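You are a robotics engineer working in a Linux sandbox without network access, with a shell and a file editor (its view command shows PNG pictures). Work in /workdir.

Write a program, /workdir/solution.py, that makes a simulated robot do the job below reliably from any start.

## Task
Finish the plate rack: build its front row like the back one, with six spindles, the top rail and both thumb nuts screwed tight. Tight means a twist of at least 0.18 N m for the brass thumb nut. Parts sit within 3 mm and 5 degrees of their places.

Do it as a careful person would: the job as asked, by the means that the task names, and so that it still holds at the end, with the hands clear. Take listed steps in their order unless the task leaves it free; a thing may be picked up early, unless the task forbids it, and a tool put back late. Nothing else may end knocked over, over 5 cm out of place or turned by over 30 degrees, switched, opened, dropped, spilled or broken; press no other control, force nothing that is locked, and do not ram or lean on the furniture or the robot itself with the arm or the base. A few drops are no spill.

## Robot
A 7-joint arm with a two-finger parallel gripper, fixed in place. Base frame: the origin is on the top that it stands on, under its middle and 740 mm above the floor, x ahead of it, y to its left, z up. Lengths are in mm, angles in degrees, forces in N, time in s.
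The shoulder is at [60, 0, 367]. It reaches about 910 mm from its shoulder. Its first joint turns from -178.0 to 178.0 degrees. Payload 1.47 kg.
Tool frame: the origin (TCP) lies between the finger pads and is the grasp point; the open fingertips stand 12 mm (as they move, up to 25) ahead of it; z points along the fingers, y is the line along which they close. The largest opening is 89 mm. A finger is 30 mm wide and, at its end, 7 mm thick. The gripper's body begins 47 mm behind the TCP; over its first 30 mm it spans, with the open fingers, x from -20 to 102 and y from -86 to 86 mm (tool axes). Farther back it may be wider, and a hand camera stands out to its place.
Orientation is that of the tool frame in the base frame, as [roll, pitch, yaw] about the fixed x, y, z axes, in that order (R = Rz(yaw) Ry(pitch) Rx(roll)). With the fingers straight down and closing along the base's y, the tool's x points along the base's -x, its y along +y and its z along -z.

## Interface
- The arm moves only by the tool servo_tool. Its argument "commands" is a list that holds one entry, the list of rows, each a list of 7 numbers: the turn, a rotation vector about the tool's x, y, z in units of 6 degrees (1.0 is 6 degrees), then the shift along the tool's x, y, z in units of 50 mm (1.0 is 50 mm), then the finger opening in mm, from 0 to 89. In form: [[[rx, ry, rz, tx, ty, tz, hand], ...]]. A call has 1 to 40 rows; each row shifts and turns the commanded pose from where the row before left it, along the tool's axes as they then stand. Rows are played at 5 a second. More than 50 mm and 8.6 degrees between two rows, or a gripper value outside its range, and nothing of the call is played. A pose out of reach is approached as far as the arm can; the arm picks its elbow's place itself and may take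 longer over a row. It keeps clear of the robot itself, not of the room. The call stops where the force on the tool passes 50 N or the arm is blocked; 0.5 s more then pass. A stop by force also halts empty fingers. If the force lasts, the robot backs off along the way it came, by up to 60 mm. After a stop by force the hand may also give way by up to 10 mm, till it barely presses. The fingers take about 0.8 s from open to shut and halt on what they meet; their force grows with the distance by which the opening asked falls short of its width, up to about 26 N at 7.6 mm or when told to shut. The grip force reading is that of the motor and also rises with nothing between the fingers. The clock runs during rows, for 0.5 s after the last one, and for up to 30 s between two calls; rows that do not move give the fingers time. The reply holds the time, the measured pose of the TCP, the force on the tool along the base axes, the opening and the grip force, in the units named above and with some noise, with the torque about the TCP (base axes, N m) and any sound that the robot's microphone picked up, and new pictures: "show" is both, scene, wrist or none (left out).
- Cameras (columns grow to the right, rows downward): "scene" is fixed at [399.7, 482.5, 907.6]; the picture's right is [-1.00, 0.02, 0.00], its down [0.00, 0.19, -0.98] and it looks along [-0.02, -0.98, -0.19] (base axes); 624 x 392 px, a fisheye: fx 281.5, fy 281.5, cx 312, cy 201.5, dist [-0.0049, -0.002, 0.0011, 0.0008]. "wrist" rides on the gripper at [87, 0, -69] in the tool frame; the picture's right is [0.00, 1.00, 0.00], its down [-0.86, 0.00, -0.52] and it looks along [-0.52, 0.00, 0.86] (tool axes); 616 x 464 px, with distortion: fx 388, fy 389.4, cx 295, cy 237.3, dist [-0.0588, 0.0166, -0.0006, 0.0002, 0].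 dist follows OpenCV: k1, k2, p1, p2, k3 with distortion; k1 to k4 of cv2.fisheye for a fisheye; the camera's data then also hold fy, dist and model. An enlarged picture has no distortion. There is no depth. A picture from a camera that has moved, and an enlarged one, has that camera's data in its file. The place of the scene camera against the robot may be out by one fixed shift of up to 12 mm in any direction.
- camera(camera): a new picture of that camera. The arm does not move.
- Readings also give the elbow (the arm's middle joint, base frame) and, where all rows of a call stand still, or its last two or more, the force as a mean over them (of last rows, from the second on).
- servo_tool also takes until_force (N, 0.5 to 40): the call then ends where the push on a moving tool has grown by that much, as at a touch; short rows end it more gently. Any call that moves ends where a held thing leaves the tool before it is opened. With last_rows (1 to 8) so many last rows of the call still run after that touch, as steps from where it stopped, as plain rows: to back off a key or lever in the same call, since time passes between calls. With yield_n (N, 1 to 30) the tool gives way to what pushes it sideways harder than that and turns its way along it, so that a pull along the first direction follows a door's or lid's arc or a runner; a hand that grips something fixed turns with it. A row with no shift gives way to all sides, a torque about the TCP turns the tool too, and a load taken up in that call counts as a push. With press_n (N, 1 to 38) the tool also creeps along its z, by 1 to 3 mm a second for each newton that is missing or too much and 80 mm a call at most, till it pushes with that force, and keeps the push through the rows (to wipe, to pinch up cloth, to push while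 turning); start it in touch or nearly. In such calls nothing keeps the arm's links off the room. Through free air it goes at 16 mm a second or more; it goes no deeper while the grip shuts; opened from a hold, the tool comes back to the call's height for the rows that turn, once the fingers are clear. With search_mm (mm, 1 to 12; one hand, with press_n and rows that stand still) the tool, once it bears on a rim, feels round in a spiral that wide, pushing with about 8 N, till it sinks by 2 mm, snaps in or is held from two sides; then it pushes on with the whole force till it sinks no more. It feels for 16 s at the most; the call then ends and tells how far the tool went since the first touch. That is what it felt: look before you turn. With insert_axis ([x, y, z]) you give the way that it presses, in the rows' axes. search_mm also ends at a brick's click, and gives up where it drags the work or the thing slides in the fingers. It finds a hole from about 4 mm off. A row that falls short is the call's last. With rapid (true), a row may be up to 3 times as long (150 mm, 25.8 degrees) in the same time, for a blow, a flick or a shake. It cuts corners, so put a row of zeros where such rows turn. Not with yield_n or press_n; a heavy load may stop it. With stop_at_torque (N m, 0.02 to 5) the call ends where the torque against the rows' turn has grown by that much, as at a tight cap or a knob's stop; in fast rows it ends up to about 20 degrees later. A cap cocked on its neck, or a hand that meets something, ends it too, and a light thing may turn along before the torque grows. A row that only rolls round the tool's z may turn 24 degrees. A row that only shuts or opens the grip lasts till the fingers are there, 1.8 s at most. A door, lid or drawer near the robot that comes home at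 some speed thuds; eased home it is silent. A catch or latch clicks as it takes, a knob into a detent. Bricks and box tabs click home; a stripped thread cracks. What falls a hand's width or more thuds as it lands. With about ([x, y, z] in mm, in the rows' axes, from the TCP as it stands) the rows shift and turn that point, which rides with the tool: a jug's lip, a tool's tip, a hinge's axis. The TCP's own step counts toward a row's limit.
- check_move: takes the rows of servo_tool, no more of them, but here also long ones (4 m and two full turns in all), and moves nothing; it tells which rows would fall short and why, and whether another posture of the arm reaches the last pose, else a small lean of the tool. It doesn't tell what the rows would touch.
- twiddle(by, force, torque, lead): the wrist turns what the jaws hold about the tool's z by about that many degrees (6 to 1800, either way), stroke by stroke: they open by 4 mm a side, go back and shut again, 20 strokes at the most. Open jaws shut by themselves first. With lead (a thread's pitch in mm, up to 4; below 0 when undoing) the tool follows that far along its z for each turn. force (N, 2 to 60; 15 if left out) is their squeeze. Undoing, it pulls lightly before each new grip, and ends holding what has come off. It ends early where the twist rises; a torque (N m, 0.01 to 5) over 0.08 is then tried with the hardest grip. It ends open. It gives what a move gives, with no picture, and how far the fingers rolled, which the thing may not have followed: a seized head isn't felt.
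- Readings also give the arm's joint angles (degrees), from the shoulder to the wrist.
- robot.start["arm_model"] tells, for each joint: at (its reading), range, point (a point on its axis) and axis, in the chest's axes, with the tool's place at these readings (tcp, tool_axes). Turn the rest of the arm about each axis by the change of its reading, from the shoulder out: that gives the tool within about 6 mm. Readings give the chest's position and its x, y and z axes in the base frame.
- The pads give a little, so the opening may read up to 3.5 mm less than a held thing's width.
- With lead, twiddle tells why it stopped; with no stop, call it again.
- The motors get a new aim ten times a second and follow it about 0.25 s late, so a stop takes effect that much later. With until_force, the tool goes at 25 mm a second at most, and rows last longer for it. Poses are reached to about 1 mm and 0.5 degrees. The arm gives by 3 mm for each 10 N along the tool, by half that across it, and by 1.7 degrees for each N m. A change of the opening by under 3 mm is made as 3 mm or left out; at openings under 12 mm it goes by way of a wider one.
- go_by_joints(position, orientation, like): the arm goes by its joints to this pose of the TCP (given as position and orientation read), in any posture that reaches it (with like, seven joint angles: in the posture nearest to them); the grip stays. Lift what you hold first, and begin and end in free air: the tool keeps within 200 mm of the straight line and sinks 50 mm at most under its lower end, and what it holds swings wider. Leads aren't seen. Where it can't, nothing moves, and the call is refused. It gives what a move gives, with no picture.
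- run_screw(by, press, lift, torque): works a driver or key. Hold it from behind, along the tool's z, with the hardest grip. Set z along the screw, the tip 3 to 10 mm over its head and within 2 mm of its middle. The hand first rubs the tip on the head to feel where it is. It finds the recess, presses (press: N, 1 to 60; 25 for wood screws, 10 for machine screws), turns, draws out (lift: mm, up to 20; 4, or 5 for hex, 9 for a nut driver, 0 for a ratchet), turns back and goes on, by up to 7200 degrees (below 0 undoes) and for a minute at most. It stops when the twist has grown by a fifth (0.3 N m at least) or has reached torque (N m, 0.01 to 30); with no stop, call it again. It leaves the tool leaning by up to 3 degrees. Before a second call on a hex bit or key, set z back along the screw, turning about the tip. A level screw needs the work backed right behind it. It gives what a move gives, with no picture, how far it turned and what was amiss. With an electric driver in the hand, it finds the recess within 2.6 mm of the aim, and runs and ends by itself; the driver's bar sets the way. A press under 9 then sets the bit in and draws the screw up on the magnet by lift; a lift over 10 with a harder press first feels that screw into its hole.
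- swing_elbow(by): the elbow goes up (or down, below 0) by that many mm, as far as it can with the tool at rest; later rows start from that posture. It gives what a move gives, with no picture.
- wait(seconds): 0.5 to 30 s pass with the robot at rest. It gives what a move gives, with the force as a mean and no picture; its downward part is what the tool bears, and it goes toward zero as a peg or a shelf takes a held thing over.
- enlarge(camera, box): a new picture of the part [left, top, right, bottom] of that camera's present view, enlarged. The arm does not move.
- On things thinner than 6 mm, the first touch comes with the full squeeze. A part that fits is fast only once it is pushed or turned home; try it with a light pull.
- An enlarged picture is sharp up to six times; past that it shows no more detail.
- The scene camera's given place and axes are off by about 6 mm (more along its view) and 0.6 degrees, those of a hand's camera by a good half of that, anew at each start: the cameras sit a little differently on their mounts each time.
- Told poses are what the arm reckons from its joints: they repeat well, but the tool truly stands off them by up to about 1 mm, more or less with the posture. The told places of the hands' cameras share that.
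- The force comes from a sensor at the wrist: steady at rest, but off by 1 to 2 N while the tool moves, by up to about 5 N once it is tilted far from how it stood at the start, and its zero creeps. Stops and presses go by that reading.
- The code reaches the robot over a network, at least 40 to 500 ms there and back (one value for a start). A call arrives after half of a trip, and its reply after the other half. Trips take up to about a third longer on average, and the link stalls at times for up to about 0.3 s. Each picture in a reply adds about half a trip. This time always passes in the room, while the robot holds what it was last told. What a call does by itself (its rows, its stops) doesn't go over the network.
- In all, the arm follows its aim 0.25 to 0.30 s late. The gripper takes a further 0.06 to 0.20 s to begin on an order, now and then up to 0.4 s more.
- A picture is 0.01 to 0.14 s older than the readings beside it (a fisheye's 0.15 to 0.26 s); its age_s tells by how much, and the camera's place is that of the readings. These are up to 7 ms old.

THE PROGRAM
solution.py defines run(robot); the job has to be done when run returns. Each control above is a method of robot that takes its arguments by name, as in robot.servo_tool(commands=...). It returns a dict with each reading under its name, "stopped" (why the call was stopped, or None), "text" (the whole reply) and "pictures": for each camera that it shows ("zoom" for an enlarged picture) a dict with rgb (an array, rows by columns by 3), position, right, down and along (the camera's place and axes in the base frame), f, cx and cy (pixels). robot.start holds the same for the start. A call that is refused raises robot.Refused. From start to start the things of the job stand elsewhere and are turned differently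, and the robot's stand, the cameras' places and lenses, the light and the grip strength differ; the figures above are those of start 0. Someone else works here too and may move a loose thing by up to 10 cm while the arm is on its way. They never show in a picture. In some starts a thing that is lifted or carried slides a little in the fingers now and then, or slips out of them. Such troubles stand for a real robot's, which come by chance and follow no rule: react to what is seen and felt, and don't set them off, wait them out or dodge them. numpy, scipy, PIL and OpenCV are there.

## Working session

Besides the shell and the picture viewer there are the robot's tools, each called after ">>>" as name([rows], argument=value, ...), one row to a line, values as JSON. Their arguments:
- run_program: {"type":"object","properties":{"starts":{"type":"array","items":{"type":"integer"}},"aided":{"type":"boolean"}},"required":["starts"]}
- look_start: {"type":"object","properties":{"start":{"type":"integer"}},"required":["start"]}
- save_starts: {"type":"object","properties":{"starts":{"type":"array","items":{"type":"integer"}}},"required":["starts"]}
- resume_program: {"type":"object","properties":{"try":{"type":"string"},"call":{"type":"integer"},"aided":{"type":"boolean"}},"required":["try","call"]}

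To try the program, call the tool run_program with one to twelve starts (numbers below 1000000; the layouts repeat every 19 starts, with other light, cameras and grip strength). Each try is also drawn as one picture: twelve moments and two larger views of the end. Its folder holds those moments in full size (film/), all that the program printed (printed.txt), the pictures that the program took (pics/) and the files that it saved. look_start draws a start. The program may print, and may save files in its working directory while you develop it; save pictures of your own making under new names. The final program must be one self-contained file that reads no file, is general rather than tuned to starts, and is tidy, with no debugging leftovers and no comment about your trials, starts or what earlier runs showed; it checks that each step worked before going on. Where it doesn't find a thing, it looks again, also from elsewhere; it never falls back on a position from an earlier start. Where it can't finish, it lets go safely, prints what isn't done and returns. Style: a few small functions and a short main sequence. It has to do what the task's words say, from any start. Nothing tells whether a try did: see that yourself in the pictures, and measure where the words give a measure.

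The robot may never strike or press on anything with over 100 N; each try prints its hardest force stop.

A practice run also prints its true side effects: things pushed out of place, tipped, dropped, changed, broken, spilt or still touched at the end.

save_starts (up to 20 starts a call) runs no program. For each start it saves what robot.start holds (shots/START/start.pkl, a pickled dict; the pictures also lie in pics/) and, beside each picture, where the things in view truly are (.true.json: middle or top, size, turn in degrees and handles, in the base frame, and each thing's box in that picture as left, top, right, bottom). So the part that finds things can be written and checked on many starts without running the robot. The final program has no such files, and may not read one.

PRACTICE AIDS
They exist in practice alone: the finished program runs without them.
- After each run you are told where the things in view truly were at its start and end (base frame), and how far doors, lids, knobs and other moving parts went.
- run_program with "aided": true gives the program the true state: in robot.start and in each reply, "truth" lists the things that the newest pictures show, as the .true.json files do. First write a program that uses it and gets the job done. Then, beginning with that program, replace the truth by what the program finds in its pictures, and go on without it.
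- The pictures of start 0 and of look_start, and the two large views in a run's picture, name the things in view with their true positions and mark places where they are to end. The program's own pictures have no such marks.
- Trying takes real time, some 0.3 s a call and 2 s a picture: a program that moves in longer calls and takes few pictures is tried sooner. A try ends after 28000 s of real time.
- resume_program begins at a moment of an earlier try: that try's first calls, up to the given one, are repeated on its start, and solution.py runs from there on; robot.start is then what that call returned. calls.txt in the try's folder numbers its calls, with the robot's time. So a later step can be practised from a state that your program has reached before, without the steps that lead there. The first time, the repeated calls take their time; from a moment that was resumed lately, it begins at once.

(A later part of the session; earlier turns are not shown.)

```bash
cd /workdir; cat src/h_recovery.py src/i_job.py; cat dev/dbg.py; cat dev/exp_drop.py
```

```text
# ---------------------------------------------------------------- getting a lost part back

def ring(arm, kit, point, size=None):
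    """Views of a point from up to four sides: whole pictures, or enlarged ones that are size mm wide."""
    arm.opening, views = 89, []
    for side in ((0, 15), (-90, -25), (0, -25), (90, -25)):
        tool = overhead(kit, viewpoint(arm, point, 340 if size else 400, *side))
        if arm.can_reach([tool]):
            arm.move(tool)
            arm.level_elbow()
            views.append(arm.zoom(point, size) if size else arm.look())
    return views


def search(arm, kit, kind):
    """Looks for a part that is not accounted for: where it was last, all over the kit, and wider after a miss."""
    passed, fits = [middle_of(kind, T) for T in kit.known(kind)], [(None, 0.0)]
    places = grid((-220, 220, 0), (-50, -230, 110)).reshape(-1, 3) * (1 + 0.25 * (kit.misses % 5))
    kit.misses += 1
    for place in [kit.suspect] + [kit.board @ pose(place) for place in places]:
        frame = upright((*place[:2, 3], kit.rack[2, 3]), 0)
        views = ring(arm, kit, apply(frame, UP * 40))
        guesses = spot_fallen(views, frame, kind, kit.boxes()) if len(views) > 1 else []
        if kind is Spindle and views:
            guesses[:0] = [middle_of(kind, T) for T in kit.holders if find_standing(views, T) is not None]
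        log('search', kind.name, apply(inverse(kit.rack), frame[:3, 3]).round(), len(views), [apply(inverse(kit.rack), g[:3, 3]).round().tolist() for g in guesses[:4]])
        for _ in range(2):
            guesses = [T for T in guesses if all(distance(T, other) > 20 for other in passed)]
            views = ring(arm, kit, guesses[0][:3, 3], max(kind.size) + 70) if guesses else []
            if len(views) > 1:
                part, score = fit_fallen(views, kind, guesses[0], kit.boxes())
                passed.append(guesses[0])
                score -= 0.1 * (not touches(kit, kind, part, min(kind.size) / 2 + 7))
                log('  supported', touches(kit, kind, part, min(kind.size) / 2 + 7))
                fits += [(part, score)] * (not is_inside(middle_of(kind, part)[:3, 3], 2, kit.boxes()))
                if fits[-1][1] > 0.46:
                    return part
    part, score = max(fits, key=lambda fit: fit[1])
    if score < 0.41:
        raise Trouble(f"the {kind.name} was not found")
    return part


def set_down(arm, kit, rest):
    """Carries the held part over the kit to a resting place, feels it in and lets go."""
    kind, kit.suspect = arm.load, rest
    arm.move(*transfer(kit, kind, arm.aim, arm.bringing(rest)), step=20)
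    seated = any(lower_into(arm, rest @ pose((*probe, 0)), HOLDER_TOP) for probe in PROBES[1:])
    arm.release()
    rise(arm, kit)
    if seated and elevation(rest[:3, 2]) > 89:
        kit.loose.append((kind, rest))


def set_right(arm, kit, kind, part):
    """Picks a fallen part up and sets it down more upright."""
    arm.grip(kind.size[1] + {Rail: 4, Nut: 8, Spindle: 11}[kind])
    frame, (grasp, *lead), rest = choose_regrasp(arm, kit, kind, part)
    top, *way = (lead + column(kit, lead[-1]))[::-1]
    kit.tried.append(grasp)
    arm.move(top)
    arm.creep(*way)
    close_on(arm, kit, kind, frame, grasp, 1.5)
    if arm.feel_down(-8, 6, 2):
        arm.release()
        raise Trouble(f"the {kind.name} does not come free")
    arm.creep(*lead)
    set_down(arm, kit, rest)


def recover(arm, kit, kind, goal):
    """Finds a missing part and, if need be, regrasps it until it can be taken to its goal."""
    for _ in range(7):
        kit.fallen = [entry for entry in kit.fallen if entry[0] is not kind]
        part = kit.suspect = search(arm, kit, kind)
        kit.misses = 0
        stands = elevation(part[:3, 2]) > (55 if kind is Rail else 82)
        if stands and choose_grasp(arm, kit, kind, part, goal) is not None:
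            return part
        try:
            set_right(arm, kit, kind, part)
        except Trouble:
            kit.fallen.append((kind, part))
            raise
        if not kit.lacks(kind):
            return kit.parts(kind)[-1]
    raise Trouble(f"the {kind.name} does not stay upright")


def let_go(arm, kit):
    """Frees the hand after a trouble: what it holds goes back to where it came from."""
    if arm.opening == 0:
        kit.suspect = arm.tool
    try:
        if arm.load:
            set_down(arm, kit, arm.origin)
    except Trouble as trouble:
        print(f"While putting a part back, {trouble}.")
    if arm.opening == 0:
        arm.release()
    rise(arm, kit)


# ---------------------------------------------------------------- the job

def next_part(arm, kit, kind, goal, near):
    """The part to take next: a missing one if there is any, else the loose one nearest to a pose."""
    if kit.lacks(kind) and (kit.retries < 2 or not kit.parts(kind)):
        return recover(arm, kit, kind, goal)
    return min(kit.parts(kind), key=lambda T: distance(T, near))


def fit_spindle(arm, kit, x):
    """Sets a spindle into a hole, unless an earlier attempt has left one standing in it."""
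    place = pose((x, FRONT, HOLE_FLOOR))
    goal, mouth = kit.rack @ place, apply(kit.rack, (x, FRONT, BASE_TOP - 0.5))
    views = ring(arm, kit, apply(goal, UP * 90), 240) if kit.retries else []
    filled = views and not is_empty(views, mouth, 6)
    if not filled or find_standing(views, goal) is None:
        log('HOLE', 'filled' if filled else 'free')
        near = kit.rack @ pose((np.sign(x) * 500, -10, 0))
        part = recover(arm, kit, Spindle, goal) if filled else next_part(arm, kit, Spindle, goal, near)
        take(arm, kit, Spindle, part, goal)
        seat(arm, kit, carry_spindle(arm, kit, goal))
    kit.fitted.append((Spindle, place))


def right_spindles(arm, kit):
    """Checks that the new spindles stand upright enough for the rail, and rights one that does not."""
    recheck_rack(arm, kit)
    views = ring(arm, kit, apply(kit.rack, (0, FRONT, 100)))
    for goal in (kit.rack @ pose((x, FRONT, HOLE_FLOOR)) for x in ROW):
        spindle = find_standing(views, goal)
        if spindle is not None and elevation(spindle[:3, 2]) < 89.1:
            grasp = hover_over(arm, kit, Spindle, goal, goal)
            close_on(arm, kit, Spindle, spindle, spindle @ inverse(goal) @ grasp)
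            arm.move(grasp)
            arm.release()
            raise Trouble("a spindle leaned in its hole")


def put_on_top(arm, kit, kind, place):
    """Takes the rail or a nut up and over the rack and seats it."""
    recheck_rack(arm, kit)
    goal = kit.rack @ place
    take(arm, kit, kind, next_part(arm, kit, kind, goal, goal), goal)
    goal = choose_put(arm, kit, goal)
    arm.lift(arm.part[2, 3] + kind.hover)
    arm.move(overhead(kit, arm.aim), arm.bringing(stand_off(kit, kind, goal)), step=25)
    seen = seat(arm, kit, goal)
    kit.fitted.append((kind, pose(apply(inverse(kit.rack), seen[:3, 3]))))


def screw_down(arm, kit):
    """Screws the nut that was put on last down until it is tight, and then gives it a firm last twist."""
    nut, travel = kit.rack @ kit.fitted[-1][1], STUD_TIP - NUT_LEAD_IN - RAIL_TOP
    tools = turned(pointing_down(apply(nut, UP * (FINGERTIP + 4)), 0), Nut.symmetry)
    tool = tools[np.argmin(awkwardness(raised(tools, 4), kit, Nut.opening) + (posture(tools)[2][2] / 60) ** 2)]
    arm.opening = Nut.opening
    arm.move(raised(tool, 34))
    for _ in range(6):
        arm.place(raised(tool, -min(kit.wound, travel)))
        tight, rolled = arm.screw(1800, TIGHT_TORQUE)
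        kit.wound += rolled / 360 * THREAD_PITCH
        if tight:
            break
    else:
        raise Trouble("the thumb nut does not get tight")
    if kit.wound < 0.8 * travel:
        raise Trouble("the thumb nut jams before it is down")
    arm.place(raised(tool, -travel))
    arm.screw(240, FINAL_TORQUE)
    kit.wound = 0.0


def persist(arm, kit, step, *details):
    """Does a step; after a trouble it frees the hand, finds the rack again and tries anew."""
    kit.tried, kit.retries, kit.misses, slips = [], 0, 0, 0
    while kit.retries - 2 * slips / 3 < ATTEMPTS:
        try:
            if kit.retries:
                let_go(arm, kit)
                arm.level_elbow()
                recheck_rack(arm, kit)
            return step(arm, kit, *details)
        except (Trouble, ValueError, arm.robot.Refused) as trouble:
            print(f"Trouble: {trouble}.")
            kit.retries, slips = kit.retries + 1, slips + isinstance(trouble, Slip)
            log('TROUBLE', trouble, apply(inverse(kit.rack), arm.tool[:3, 3]).round(), odd_things())
    let_go(arm, kit)
    raise Trouble(f"{kit.retries} attempts failed")


def run(robot):
    steps = [("finding the parts", take_stock)]
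    steps += [(f"spindle {k + 1}", fit_spindle, ROW[k]) for k in (2, 1, 0, 3, 4, 5)]
    steps += [("checking the spindles", right_spindles)]
    steps += [("the top rail", put_on_top, Rail, pose((0, FRONT, RAIL_TOP - RAIL_HEIGHT)))]
    for side, x in (("first", -POST), ("second", POST)):
        steps += [(f"putting on the {side} nut", put_on_top, Nut, pose((x, FRONT, STUD_TIP - NUT_LEAD_IN))),
                  (f"tightening the {side} nut", screw_down)]
    steps += [("the last look at the rack", recheck_rack)]
    arm = Arm(robot)
    try:
        kit = locate_rack(arm)
        while steps:
            persist(arm, kit, *steps[0][1:])
            persist(arm, kit, rise)
            steps.pop(0)
        print("The front row is built and both thumb nuts are tight.")
    except (Trouble, ValueError, robot.Refused) as trouble:
        print(f"Stopped, because {trouble}. Not done: {', '.join(step[0] for step in steps)}.")


# ================================================================ development wrapper
import pickle, traceback
np.set_printoptions(precision=1, suppress=True, linewidth=200)
LOG, CALLS, STATE = [], [], {'truth': [], 'n': 0, 't': 0}
NAMES = {'spindle': 'maple spindle', 'top rail': 'walnut top rail', 'thumb nut': 'brass thumb nut'}


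def log(*a):
    LOG.append(f"[{STATE['n']} {STATE['t']:.0f}s] " + ' '.join(str(x) for x in a))


def truth_off(kind, T):
    c = apply(T, (0, 0, kind.size[2] / 2))
    ts = [t for t in STATE['truth'] if t['name'] == NAMES[kind.name]]
    if not ts: return ''
    t = min(ts, key=lambda t: np.linalg.norm(t['centre'] - c))
    return f"true-seen {t['centre'] - c} tilt {t['tilt']}"


def snapshot():
    def plain(v):
        if isinstance(v, type): return '@' + v.__name__
        if isinstance(v, (list, tuple)): return type(v)(plain(x) for x in v)
        if isinstance(v, dict): return {plain(a): plain(b) for a, b in v.items()}
        return v
    return plain(vars(STATE['kit'])) if 'kit' in STATE else None


def restore(robot, blob):
    import base64
    def live(v):
        if isinstance(v, str) and v[:1] == '@': return globals()[v[1:]]
        if isinstance(v, (list, tuple)): return type(v)(live(x) for x in v)
        if isinstance(v, dict): return {live(a): live(b) for a, b in v.items()}
        return v
    state, correction, mount = pickle.loads(base64.b64decode(blob))
    arm = Arm(robot); arm.correction = correction; arm.mount = mount
    arm.opening = 0 if arm.reading['finger_force'] > 8 else arm.reading['opening']
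    kit = Kit(state['rack']); vars(kit).update(live(state))
    return arm, kit


class Spy:
    def __init__(s, robot):
        s.robot, s.start, s.Refused = robot, robot.start, robot.Refused
        if 'wrist' not in s.start.get('pictures', {}):
            s.start = dict(robot.wait(seconds=0.5), pictures=robot.camera(camera='wrist')['pictures'])
        s.note('start', {}, s.start)

    def note(s, name, k, r):
        if r.get('truth'):
            STATE['truth'] = r['truth']
        STATE['t'] = r.get('time_s', STATE['t'])
        import sys
        f, who = sys._getframe(2), []
        while f and f.f_code.co_name != 'run':
            who.append(f.f_code.co_name); f = f.f_back
        CALLS.append(dict(n=STATE['n'], name=name, who=who, args={a: b for a, b in k.items() if a != 'commands'},
                          r={a: b for a, b in r.items() if a != 'pictures'}, kit=snapshot(),
                          pics={c: {a: b for a, b in p.items() if a != 'rgb'} for c, p in r.get('pictures', {}).items()}))
        odd = {a: str(b)[:150] for a, b in r.items() if a == 'heard' or ('out of reach' in a and name != 'swing_elbow') or 'rolled' in a or 'went since' in a}
        if odd or (r.get('stopped') and ('until_force' not in k or 'left' in r['stopped'])) or name == 'twiddle':
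            log('  !', name, who[:3], (r.get('stopped') or '')[:90], odd, r.get('position'), r.get('opening'), r.get('joint angles') if 'reach' in str(odd) else '')

    def __getattr__(s, name):
        def call(**k):
            r = getattr(s.robot, name)(**k)
            STATE['n'] += 1
            s.note(name, k, r)
            return r
        return call


_run, _Arm, _Kit = run, Arm, Kit


class Arm(_Arm):
    def __init__(s, robot):
        super().__init__(robot); STATE['arm'] = s


class Kit(_Kit):
    def __init__(s, rack):
        super().__init__(rack); STATE['kit'] = s


def odd_things():
    R = inverse(STATE['kit'].rack)
    return [(t['name'].split()[-1], apply(R, t['centre']).round().tolist(), round(wrapped(t['yaw'] + heading(R[:3, 0]))), t['tilt']) for t in STATE['truth'] if t['name'] in NAMES.values()
            and (t['tilt'] > 2 or 'spindle' not in t['name'] or min(abs(abs(apply(R, t['centre'])[0]) - 240), abs(apply(R, t['centre'])[1] + 60)) > 8)]


def run(robot):
    spy = Spy(robot)
    try:
        _run(spy)
    except Exception as e:
        log('EXC', traceback.format_exc()[-500:])
        print(LOG[-1].strip().split('\n')[-1][:150])
    open('log.txt', 'w').write('\n'.join(LOG) + '\n')
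    pickle.dump(dict(calls=CALLS, correction=STATE['arm'].correction, mount=STATE['arm'].mount, extra=STATE.get('extra')), open('calls.pkl', 'wb'))
    print('end', STATE['n'], STATE['t'])


class Arm(Arm):
    """practice only: lets parts fall at random moments of their carry"""
    def __init__(s, robot):
        super().__init__(robot)
        s.rng = np.random.default_rng(int(abs(robot.start['pictures']['wrist']['f'] * 1e4)) + SEED)
        s.takes, s.countdown, s.was = {}, None, None
        s.plan = {Spindle: set(s.rng.choice(6, N_SPINDLE, replace=False)), Rail: {0} if s.rng.uniform() < P_RAIL else set(), Nut: set(s.rng.choice(3, N_NUT, replace=False))}

    def play(s, poses, **options):
        import sys
        f, who = sys._getframe(1), []
        while f: who.append(f.f_code.co_name); f = f.f_back
        if s.load and s.was is not s.origin and 'set_right' not in who:
            s.was = s.origin
            n = s.takes[s.load] = s.takes.get(s.load, -1) + 1
            s.countdown = s.rng.uniform(LOW, {Spindle: 330, Rail: 260, Nut: 330}[s.load]) if n in s.plan[s.load] else None
        if s.load and s.countdown is not None and not options and 'set_down' not in who:
            gone = np.cumsum([distance(a, b) for a, b in zip([s.aim, *poses], poses)])
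            k = int(np.searchsorted(gone, s.countdown))
            s.countdown -= gone[-1]
            if k < len(poses):
                s.countdown = None
                if k: super().play(poses[:k])
                kind = s.load
                s.opening = kind.size[1] + 4
                rest = poses[k:k + 3] + [poses[min(k + 2, len(poses) - 1)]] * 3
                super().play(rest)
                log('DROP', kind.name, apply(inverse(STATE['kit'].rack), s.tool[:3, 3]).round())
                s.opening = 0
                return super().play([s.aim] * 2 + poses[k + 3:])
        return super().play(poses, **options)


SEED, N_SPINDLE, P_RAIL, N_NUT, LOW = 2, 0, 0.0, 2, 15
```

```bash
cd /workdir; cat src/c_parts.py; ls runs | tail -14; ls runs/088_start324 runs/088_start324/pics | tail -30; tail -30 runs/088_start324/calls.txt; cat runs/088_start324/printed.txt
```

```text
# ---------------------------------------------------------------- the kinds of part
# Each has its frame in the middle of its underside. masks(|x|, |y|) are the part and its
# surroundings seen from above, hue is what sets it off, grips are poses of the tool on it,
# sink is how far it goes down into its place, slack how far short of that it may seem to stop,
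# and pushes are the forces tried there.
# A fallen one is tried in each of its tumbles, and is pinched with one of its rolls at one of its waists,
# which each have a cost.

IN_HAND = (1.5, 1, 1.5, 0.4, 1, 0.2)


def slides(xs, zs, turns):
    """The ways in which a part may have moved between the pads, in the tool's frame."""
    return np.reshape(np.array([pose((x, 0, z)) for x in xs for z in zs])[:, None]
                      @ [pose(turn=(0, turn, 0)) for turn in turns], (-1, 4, 4))


def pinch(x, low, lean, roll=0):
    """A tool pose on a part, with the lowest corner of the fingertips at the height low."""
    corner = 15 * abs(np.sin(np.radians(lean))) + 26 * abs(np.sin(np.radians(roll)))
    return (pose((x, 0, 9), (roll, 0, 0)) @ pointing_down(UP * (low + corner - 9), 0, lean)
            @ pose((0, 0, -FINGERTIP)))


class Holder:
    size, hue, contrast, turns = (36.3, 36.3, HOLDER_TOP), (0.5, 0, 0.5), 0.4, (0,)

    @staticmethod
    def masks(x, y):
        return (np.maximum(x, y) < 15) & (np.hypot(x, y) > 9), abs(np.maximum(x, y) - 24) < 4

    @staticmethod
    def outline(eye):
        return rectangle(*Holder.size, [7, 7])


class Spindle:
    name, size, opening, hover = "spindle", (12.0, 12.0, SPINDLE_LENGTH), 30.0, 66.0
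    sink = BASE_TOP - HOLE_FLOOR
    grips = [pointing_down(UP * SPINDLE_LENGTH, 0, lean) @ pose((max(lean, 0) / 4 - 4, 0, 16))
             for lean in (0, 12, -12, 24, -24)]
    symmetry, stand_off = range(0, 360, 15), (0, 14, 32)
    put_turns = [side + turn for side in (-90, 90) for turn in (-30, 30, -45, 45)]
    count, pushes, slack = 6, (5, 12), 3.5
    waists, rolls = [(UP * z, 0) for z in (160, 140, 115, 86)], (0,)
    tumbles = slides((0, -5, 5), (0, -7, 7), (0, -3, 3))

    @staticmethod
    def socket(eye):
        return circle(6.2, UP * (Spindle.sink - 0.5), 32)

    @staticmethod
    def end(eye, z=SPINDLE_LENGTH):
        """The edges of a chamfered end that can be seen from eye."""
        outward = 1 if z else -1
        facing = (eye[2] - z) * outward / (np.hypot(*eye[:2]) + 1)
        arc = 2 * np.degrees(np.arccos(np.clip(-0.64 * facing, -1, 1)))
        face = circle(4.4, (0, 0, z), 20, heading(eye), 360 if facing > 0.15 else arc)
        shoulder = circle(6.0, (0, 0, z - 2.5 * outward), 16, heading(eye), max(arc, 160))
        return joined(face, shoulder) if arc > 60 else shoulder

    @staticmethod
    def outline(eye):
        return joined(flanks(eye, 6.0, 4, SPINDLE_LENGTH - 4, 20), Spindle.end(eye), Spindle.end(eye, 0))

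    @staticmethod
    def above_base(eye):
        return joined(flanks(eye, 6.0, Spindle.sink + 4, SPINDLE_LENGTH - 4, 20), Spindle.end(eye))


class Rail:
    name, size, opening, hover = "top rail", (330.0, 28.0, RAIL_HEIGHT), 35.0, 80.0
    count, pushes, slack, sink = 1, (5, 12, 20), 3.5, STUD_TIP - RAIL_TOP + RAIL_HEIGHT
    hue, contrast, turns = (1, -2, 1), 0.08, range(-90, 90, 3)
    grips = [pinch(x, low, lean, side * roll) for x in (0, -42, 42) for lean in (0, 12, -12, 24, -24, 36)
             for low, roll in ((-7, 0), (2, 0), (-3, 5), (3, 8.5), (-7, 16), (1.5, 16))
             for side in ((1, -1) if roll else (1,))]
    symmetry = put_turns = (0, 180)
    stand_off = (0, 0, 53)
    waists, rolls = [((x, 0, 13), (x / 70) ** 2) for x in range(-150, 151, 50)], (0, -12, 12)
    tumbles = [pose(UP * z, (roll, pitch, 0)) for z in (0, -9) for roll in (0, -25, 25) for pitch in (0, -4, 4)]
    slides = slides(range(-20, 21, 2), range(-2, 21, 2), range(-20, 21, 1))

    @staticmethod
    def masks(x, y):
        return (x < 163) & (y < 12), (x < 180) & (y < 25) & ((x > 167) | (y > 17))

    @staticmethod
    def outline(eye):
        edges = [rectangle(*Rail.size, [34, 6])]
        for top in grid(ROW, 0, RAIL_HEIGHT)[0]:
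            slope = elevation(eye - top)
            edges += [circle(8.4, top, 12)] * int(slope > 20)
            edges += [circle(6.4, top - 2 * UP, 12, heading(top - eye), 360 if slope > 55 else 170)] * int(slope > 30)
        return joined(*edges)


class Nut:
    name, size, opening, hover, sink = "thumb nut", (25.0, 25.0, NUT_HEIGHT), 42.0, 60.0, NUT_LEAD_IN
    hue, contrast, turns = (0, 1, -1), 0.33, (0,)
    grips = [pinch(0, 2, lean) for lean in (0, 12, -12, 24, -24, 33)]
    symmetry = put_turns = range(0, 360, 15)
    stand_off = (-13, 0, 29)
    count, pushes, slack = 2, (5, 12), 1.5
    waists, rolls = [(UP * KNURL, 0), (UP * (KNURL - 3), 3)], (0, -10, 10, -20, 20)
    tumbles = [upright((0, 0, 0), yaw) @ pose(turn=(0, tilt, 0)) for tilt in np.linspace(0, 180, 9)
               for yaw in np.linspace(0, 360, 1 + int(17 * np.sin(np.radians(tilt))), endpoint=False)]
    cylinders = [np.vstack([circle(size, UP * z)[0] for z in ends]) for size, ends in ((12.5, (5, 16)), (7.5, (0, 5)))]
    face = np.array([circle(size, UP * NUT_HEIGHT)[0] for size in (5.5, 7, 8.5, 10)])
    slides = slides(np.arange(-12, 13, 1.5), np.arange(-3, 14, 1.5), range(-30, 31, 6))

    @staticmethod
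    def masks(x, y):
        return abs(np.hypot(x, y) - 8) < 4, abs(np.hypot(x, y) - 18) < 4

    @staticmethod
    def socket(eye):
        return joined(circle(2.0, UP * NUT_LEAD_IN, 24), flanks(eye, 2.9, -4, NUT_LEAD_IN - 1.5, 6))

    @staticmethod
    def outline(eye):
        slope = elevation(eye - UP * KNURL)
        face, rim, other_rim = (UP * (KNURL + np.copysign(1, slope) * z) for z in (5.5, 5, -5))
        edges = [(circle(12.2, face, 16, heading(-eye), 180), abs(slope) < 60),
                 (circle(12.65, rim, 16, heading(-eye), 180), abs(slope) >= 60),
                 (circle(12.65, other_rim if np.hypot(*eye[:2]) > 12 else rim, 10, heading(eye), 120), True),
                 (circle(3.3, UP * NUT_HEIGHT * (slope > 0), 16), abs(slope) > 18),
                 (circle(7.5, UP * 0, 10, heading(eye), 150), slope < 18),
                 (flanks(eye, 12.6, 7, 14, 4), abs(slope) < 18)]
        return joined(*(edge for edge, seen in edges if seen))


# ---------------------------------------------------------------- finding parts that lie level

MAP = grid(*[np.arange(-270, 271, 1.5)] * 2)


def top_view(views, frame, hue):
    """A map of a hue on a level plane; the median of the views hides what stands higher."""
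    pixels = [view.project(apply(frame, MAP)) for view in views]
    maps = np.ma.array([read(view.tint @ np.float32(hue), p) for view, p in zip(views, pixels)],
                       mask=[~view.contains(p) for view, p in zip(views, pixels)])
    merged = np.ma.median(maps, 0)
    return np.float32(merged.filled(np.ma.median(merged)))


def spots(views, frame, kind):
    """Rough poses, and their contrasts, of things of a kind's hue and size on the plane of a frame."""
    layer, scores = top_view(views, raised(frame, kind.size[2]), kind.hue), []
    for turn in kind.turns:
        inside, around = kind.masks(*np.moveaxis(abs(apply(upright((0, 0, 0), -turn), MAP)), -1, 0)[:2])
        window = ndimage.find_objects(np.uint8(around))[0]
        scores.append(stand_out(layer, inside[window], around[window]))
    return [(frame @ upright(MAP[i, j], kind.turns[k]), scores[k][i, j])
            for k, i, j in peaks(np.array(scores), (99, 15, 15), kind.contrast)[:12]]


def find_level(views, frame, kind):
    """The poses of the things of a kind that stand on the plane of a frame, clearest first."""
    fits = [(*fit_outline(views, kind.outline, T, (3, 3, 0.02, 0.02, 0.02, 3), 3), contrast)
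            for T, contrast in spots(views, frame, kind)]
    log('level', kind.__name__, [(round(float(s), 2), round(float(c), 2)) for _, s, c in fits[:5]])
    return [T for T, support, contrast in sorted(fits, key=lambda fit: -fit[1] * fit[2]) if support > 0.5]


def find_standing(views, goal):
    """The pose of the spindle that stands in a hole, however it leans there, or None."""
    leans = np.array([pose(turn=turn) for turn in grid(*[np.arange(-3, 3.1, 0.5)] * 2).reshape(-1, 3)])
    spindle, share = refit(views, Spindle.above_base, goal, goal @ leans, (0.3, 0.3, 0.02, 1.5, 1.5, 0.01))
    log('standing', round(share, 2), apply(spindle, UP * 172) - apply(goal, UP * 172), truth_off(Spindle, spindle))
    return spindle if share > 0.28 and elevation(spindle[:3, 2]) > 87 else None


# ---------------------------------------------------------------- finding a spindle in the fingers

def swung(spindle, angles, axis=(0, 1, 0)):
    """Poses of a spindle that has swung about its top."""
    top = pose(UP * SPINDLE_LENGTH)
    return spindle @ top @ [pose(turn=turn) for turn in np.outer(angles, axis)] @ inverse(top)


def end_support(view, poses, z):
    """For each pose: how well it shows a spindle's end at z, with plain maple leading up to it."""
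    eye = apply(inverse(poses[len(poses) // 2]), view.eye)
    side = 6 * unit(eye * (1, 1, 0)) + UP * abs(z - np.arange(4.0, 60 if z else 20))[:, None]
    colours, face = (view.sample(view.tint, in_world(poses, points)) for points in (side, UP[None] * z))
    warmth = np.clip(np.min(colours[:, :16, 0] - colours[:, :16, 2], 1) / 0.15, 0, 1)
    plain = 1 / (1 + (np.max(abs(np.diff(colours[..., 0])), 1) / 0.25) ** 2)
    step = np.linalg.norm(face[:, 0] - colours[:, 0], axis=-1)
    return edge_support(view, poses, Spindle.end(eye, z), 0.45) * warmth * plain * (step / (step + 0.1) if z else 1)


def top_pattern(view, spindle):
    """The edges round a held spindle's top, to tell by whether it has moved since another picture."""
    top, patch = apply(spindle, UP * SPINDLE_LENGTH), grid(np.arange(-4, 4, 0.25), np.arange(-9, 5, 0.25))
    light = read(view.light, view.project(top) + view.scale(top) * patch[..., :2])
    slope = ndimage.gaussian_filter(light, (1.5, 2), order=(1, 0), mode="nearest").ravel()
    return np.sqrt(abs(slope - np.median(slope)))


def top_support(view, spindle, moves):
    return np.max([end_support(view, spindle @ moves @ inverse(spindle) @ T, SPINDLE_LENGTH)
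                   for T in swung(spindle, (0, -10, 10, -20, 20))], 0)


def follow_top(view, spindle):
    """The spindle, slid along itself to where the picture shows its top."""
    moves = slides(range(-6, 7, 2), -np.arange(-4, 46, 0.4), [0])
    rows = view.project(in_world(spindle @ moves, UP[None] * SPINDLE_LENGTH))[:, 0, 1]
    top, aside = apply(spindle, UP * SPINDLE_LENGTH), abs(moves[:, 0, 3])
    unmoved = abs(rows - view.project(top)[1]) < 1.5 * view.scale(top)
    best = np.argmax(top_support(view, spindle, moves) * (1 - aside / 30) * np.where(unmoved, 1.3, 1))
    return spindle if unmoved[best] else spindle @ moves[np.argmin(abs(rows - rows[best]) + 99 * aside)]


def follow_tip(views, spindle):
    """The spindle, swung to where the last picture shows its sides and its tip, and how well that fits."""
    view, sideways, angles = views[-1], np.arange(-15, 15.1, 0.2), np.arange(-35, 35, 0.15)
    eye, poses = apply(inverse(spindle), view.eye), swung(spindle, sideways, (1, 0, 0))
    support = edge_support(view, poses, flanks(eye, 6, 50, 140, 12), 0.8) * np.where(abs(sideways) < 0.5, 1.3, 1)
    poses = swung(poses[np.argmax(support)], angles)
    before, beyond = (edge_support(view, poses, flanks(eye, 6, *span, 6), 0.8) for span in ((3, 30), (-30, -6)))
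    support = end_support(view, poses, 0) * (before - beyond / 2)
    fits = [(*fit_outline(views, Spindle.outline, poses[k], IN_HAND, 1.2), support[k] - abs(angles[k]) / 250)
            for k, in peaks(support, 15, 0)[:4]]
    return max(fits, key=lambda fit: fit[1] + fit[2], default=(spindle, 0.0))[:2]


# ---------------------------------------------------------------- finding parts that have fallen

def strips(view):
    """Pairs of straight edges side by side: the plane midway between, and where a spindle would show so."""
    grey = cv2.normalize(view.light, None, 0, 255, cv2.NORM_MINMAX, cv2.CV_8U)
    ends = cv2.createLineSegmentDetector().detect(grey)[0]
    ends = np.reshape([] if ends is None else ends, (-1, 2, 2))
    ends = ends[(np.linalg.norm(ends[:, 1] - ends[:, 0], axis=1) > 22) & view.contains(ends).any(1)]
    rays = unit(view.rays(ends)).reshape(-1, 2, 3)
    normals, lengths = unit(np.cross(rays[:, 0], rays[:, 1])), np.linalg.norm(rays[:, 0] - rays[:, 1], axis=1)
    short, long = np.nonzero(lengths[:, None] < lengths)
    middles = unit(rays.sum(1))
    widths, level = dot(middles[short], normals[long]), dot(normals[short], normals[long])
    good = ((abs(abs(widths[:, 0]) - 0.04) < 0.02) & (abs(level[:, 0]) > 0.99)
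            & (np.linalg.norm(middles[short] - middles[long], axis=1) < lengths[long] / 2 + 0.03))
    places = view.eye + 12 / abs(widths + 1e-9) * (middles[short] - widths / 2 * normals[long])
    return unit(normals[long] + level * normals[short])[good], places[good]


def rods(views):
    """A point and the direction of each rod that is as thick as a spindle in two views."""
    found = []
    for (a, (normals, places)), (b, (others, there)) in combinations([(v, strips(v)) for v in views], 2):
        stretch = dot(others, b.eye - a.eye) / (others @ (places - a.eye).T)
        points, ways = a.eye + stretch[..., None] * (places - a.eye), np.cross(others[:, None], normals)
        good = ((abs(stretch - 1) < 0.2) & (np.linalg.norm(ways, axis=-1) > 0.15)
                & (np.linalg.norm(np.cross(points - there[:, None], unit(ways)), axis=-1) < 80)
                & (np.linalg.norm(points - there[:, None], axis=-1) < 150))
        found += zip(points[good], unit(ways[good]))
    return found


def spot_spindles(views, boxes):
    """The middles of what may be spindles, lying in any way outside the known boxes, and their scores."""
    guesses, window = [], np.r_[-np.ones(9), np.ones(86), -np.ones(9)] / 86
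    for point, way in rods(views):
        if is_inside(point, 3, boxes):
            continue
        poses = along(point, way * np.sign(way[2] + 1e-9)) @ slides([0], range(-190, 191, 2), [0])
        edges = [flanks(apply(inverse(poses[0]), view.eye), 6, 0, 1, 1) for view in views]
        sides = [np.min([edge_support(view, poses, (points[[k]], ways[[k]]), 1.2) for k in (0, 1)], 0)
                 for view, (points, ways) in zip(views, edges)]
        score = np.convolve(np.sort(sides, 0)[-3:].mean(0), window, "valid")
        guesses.append((poses[np.argmax(score) + 9], score.max()))
    found = []
    for guess, score in sorted(guesses, key=lambda guess: -guess[1])[:20]:
        spindle, share = fit_outline(views, Spindle.outline, guess, (3, 3, 5, 2, 2, 0.01), 2.5)
        found += [(middle_of(Spindle, spindle), share * score)] if share * score > 0.15 else []
    return found


def spot_fallen(views, frame, kind, boxes):
    """The middles of what may be parts of a kind round a frame on the mat, likeliest first."""
    if kind is Spindle:
        found = spot_spindles(views, boxes)
    else:
        found = [(raised(T, kind.size[2]), contrast) for z in (-5, 2, 9, 17, 25, 33, 186, 196)
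                 for T, contrast in spots(views, raised(frame, z - kind.size[2]), kind)]
    return [T for T, _ in sorted(found, key=lambda spot: -spot[1])]


def middle_of(kind, part):
    return part @ pose(UP * kind.size[2] / 2)


def share_shown(views, kind, part):
    return np.array([view.contains(view.project(apply(part, kind.outline(UP * 400)[0]))).mean() for view in views])


def edge_match(views, kind, part):
    """The share of a part's outline that lies on edges, with each view allowed a small error of its own."""
    shown = share_shown(views, kind, part) + 1e-6
    shares = [fit_outline([view], kind.outline, part, (1, 1, 1, 0.3, 0.3, 0.01), 1.2)[1] for view in views]
    return np.average(shares, weights=shown) * shown.mean() ** 0.3


def fit_fallen(views, kind, middle, boxes):
    """The pose in which a part fits the views best near a guess at its middle, and how well it does."""
    def settle(middle, turns):
        part, freedom = middle @ pose(-UP * kind.size[2] / 2), (4, 4, 4, turns, turns, 3 * (kind is Rail) + 0.01)
        for reach in (4.0, 1.5):
            part, share = fit_outline(views, kind.outline, part, freedom, reach)
        return part, share * share_shown(views, kind, part).mean() ** 0.3

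    if kind is Nut:
        return fit_fallen_nut(views, middle, boxes)
    for view in views:
        view.cover(boxes, middle[2, 3] + 15)
    for _ in range(2):
        part, score = max((settle(middle @ T, 3) for T in kind.tumbles), key=lambda fit: fit[1])
        middle = middle_of(kind, part)
    flat = upright(middle[:3, 3], heading(middle[:3, 0])) @ pose(turn=(180 * (middle[2, 2] < 0), 0, 0))
    level, level_score = settle(flat, 0.01)
    part = level if level_score > score - 0.05 and abs(part[2, 2]) > 0.98 else part
    log('fallen', kind.name, round(edge_match(views, kind, part), 2), round(score, 2), 'tilt', round(90 - elevation(part[:3, 2]), 1), truth_off(kind, part))
    return part, edge_match(views, kind, part)


def brass_match(views, nuts, shifts):
    """How well a nut's silhouette matches the brass in the views, for each of its poses and each shift."""
    scores, rounding = np.zeros((len(nuts), *shifts.shape[:2])), cv2.getStructuringElement(cv2.MORPH_ELLIPSE, (7, 7))
    for view in views:
        scale = view.scale(nuts[0][:3, 3])
        brass = np.minimum(view.tint @ np.float32(Nut.hue), 0.9)
        brass = cv2.resize(brass, None, fx=1 / scale, fy=1 / scale, interpolation=cv2.INTER_AREA)
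        for score, nut in zip(scores, nuts):
            middle, inside = middle_of(Nut, nut)[:3, 3], np.zeros((41, 41), np.uint8)
            for points in Nut.cylinders:
                corners = (view.project(apply(nut, points)) - view.project(middle)) / scale + 20
                cv2.fillConvexPoly(inside, cv2.convexHull(np.int32(16 * corners)), 1, shift=4)
            contrast = stand_out(brass, inside, cv2.dilate(inside, rounding) - inside)
            score += read(contrast, (view.project(middle + shifts) + 0.5) / scale - 0.5)
    return scores.reshape(len(nuts), -1) / len(views)


def face_shading(views, nut):
    """How unevenly lit a nut's plain face is; it is, where the pose is wrong and the boss stands there."""
    spreads = []
    for view in views:
        pixels = view.project(apply(nut, Nut.face))
        light = read(view.light, pixels)[view.contains(pixels)]
        if len(light) > 30 and elevation(apply(inverse(nut), view.eye)) > 25:
            spreads.append(min(np.mean(abs(light - np.median(light))), 0.2))
    return np.mean(spreads or [0])


def fit_fallen_nut(views, middle, boxes):
    """As fit_fallen: the colour tells about where and how the nut lies, and the edges settle it."""
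    def settle(nut, turns, bonus):
        for reach in (2.5, 1.2):
            nut, _ = fit_outline(views, Nut.outline, nut, (3, 3, 3, turns, turns, 0.01), reach)
        edges, colour = edge_match(views, Nut, nut), brass_match(views, [nut], np.zeros((1, 1, 3)))[0, 0]
        return edges + colour - face_shading(views, nut) + bonus, nut, edges * min(colour / 0.35, 1)

    span = np.arange(-24, 25, 1.5)
    shifts, nuts = np.concatenate([grid(span, span, z) for z in span]), middle @ Nut.tumbles @ pose(-UP * 8)
    matches = brass_match(views, nuts, shifts)
    nuts = [pose(shifts.reshape(-1, 3)[np.argmax(match)]) @ nut for match, nut in zip(matches, nuts)]
    likeliest = np.argsort(-matches.max(1))[:18]
    for view in views:
        view.cover(boxes, middle_of(Nut, nuts[likeliest[0]])[2, 3] + 15)
    fits = [settle(nuts[k], 10, 0) for k in (*likeliest, 0, -1)] + [settle(nuts[k], 0.01, 0.05) for k in (0, -1)]
    log('fallen thumb nut', *[(round(f[2], 2), round(f[0], 2), 'tilt', round(90 - elevation(f[1][:3, 2]), 1), truth_off(Nut, f[1])) for f in sorted(fits, key=lambda fit: -fit[0])[:1]][0])
    return max(fits, key=lambda fit: fit[0])[1:]
086_start322
087_start320
088_start323
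088_start324
088_start325
088_start326
088_start327
088_start328
088_start329
088_start330
088_start331
088_start332
088_start333
088_start334
619_wrist.json
619_wrist.png
623_zoom.json
623_zoom.png
627_zoom.json
627_zoom.png
631_zoom.json
631_zoom.png
635_zoom.json
635_zoom.png
646_wrist.json
646_wrist.png
649_wrist.json
649_wrist.png
652_wrist.json
652_wrist.png
656_wrist.json
656_wrist.png
660_wrist.json
660_wrist.png
664_wrist.json
664_wrist.png
668_zoom.json
668_zoom.png
673_zoom.json
673_zoom.png
677_zoom.json
677_zoom.png
681_zoom.json
681_zoom.png
599 1039.8 s camera
600 1040.2 s check_move
601 1044.7 s servo_tool
602 1045.7 s swing_elbow
603 1045.9 s camera
604 1046.2 s check_move
605 1049.7 s servo_tool
606 1051.0 s swing_elbow
607 1051.2 s camera
608 1051.5 s check_move
609 1055.0 s servo_tool
610 1056.0 s swing_elbow
611 1056.2 s camera
612 1058.1 s check_move
613 1062.4 s servo_tool
614 1064.0 s swing_elbow
615 1064.1 s enlarge
616 1064.5 s check_move
617 1068.8 s servo_tool
618 1070.1 s swing_elbow
619 1070.3 s enlarge
620 1070.7 s check_move
621 1074.2 s servo_tool
622 1075.2 s swing_elbow
623 1075.4 s enlarge
624 1075.7 s check_move
625 1079.2 s servo_tool
626 1080.3 s swing_elbow
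627 1080.5 s enlarge
628 1086.7 s servo_tool
Trouble: the fingers are empty.
Trouble: the fallen thumb nut is out of reach.
Trouble: the fallen thumb nut is out of reach.
Trouble: the fallen thumb nut is out of reach.
```

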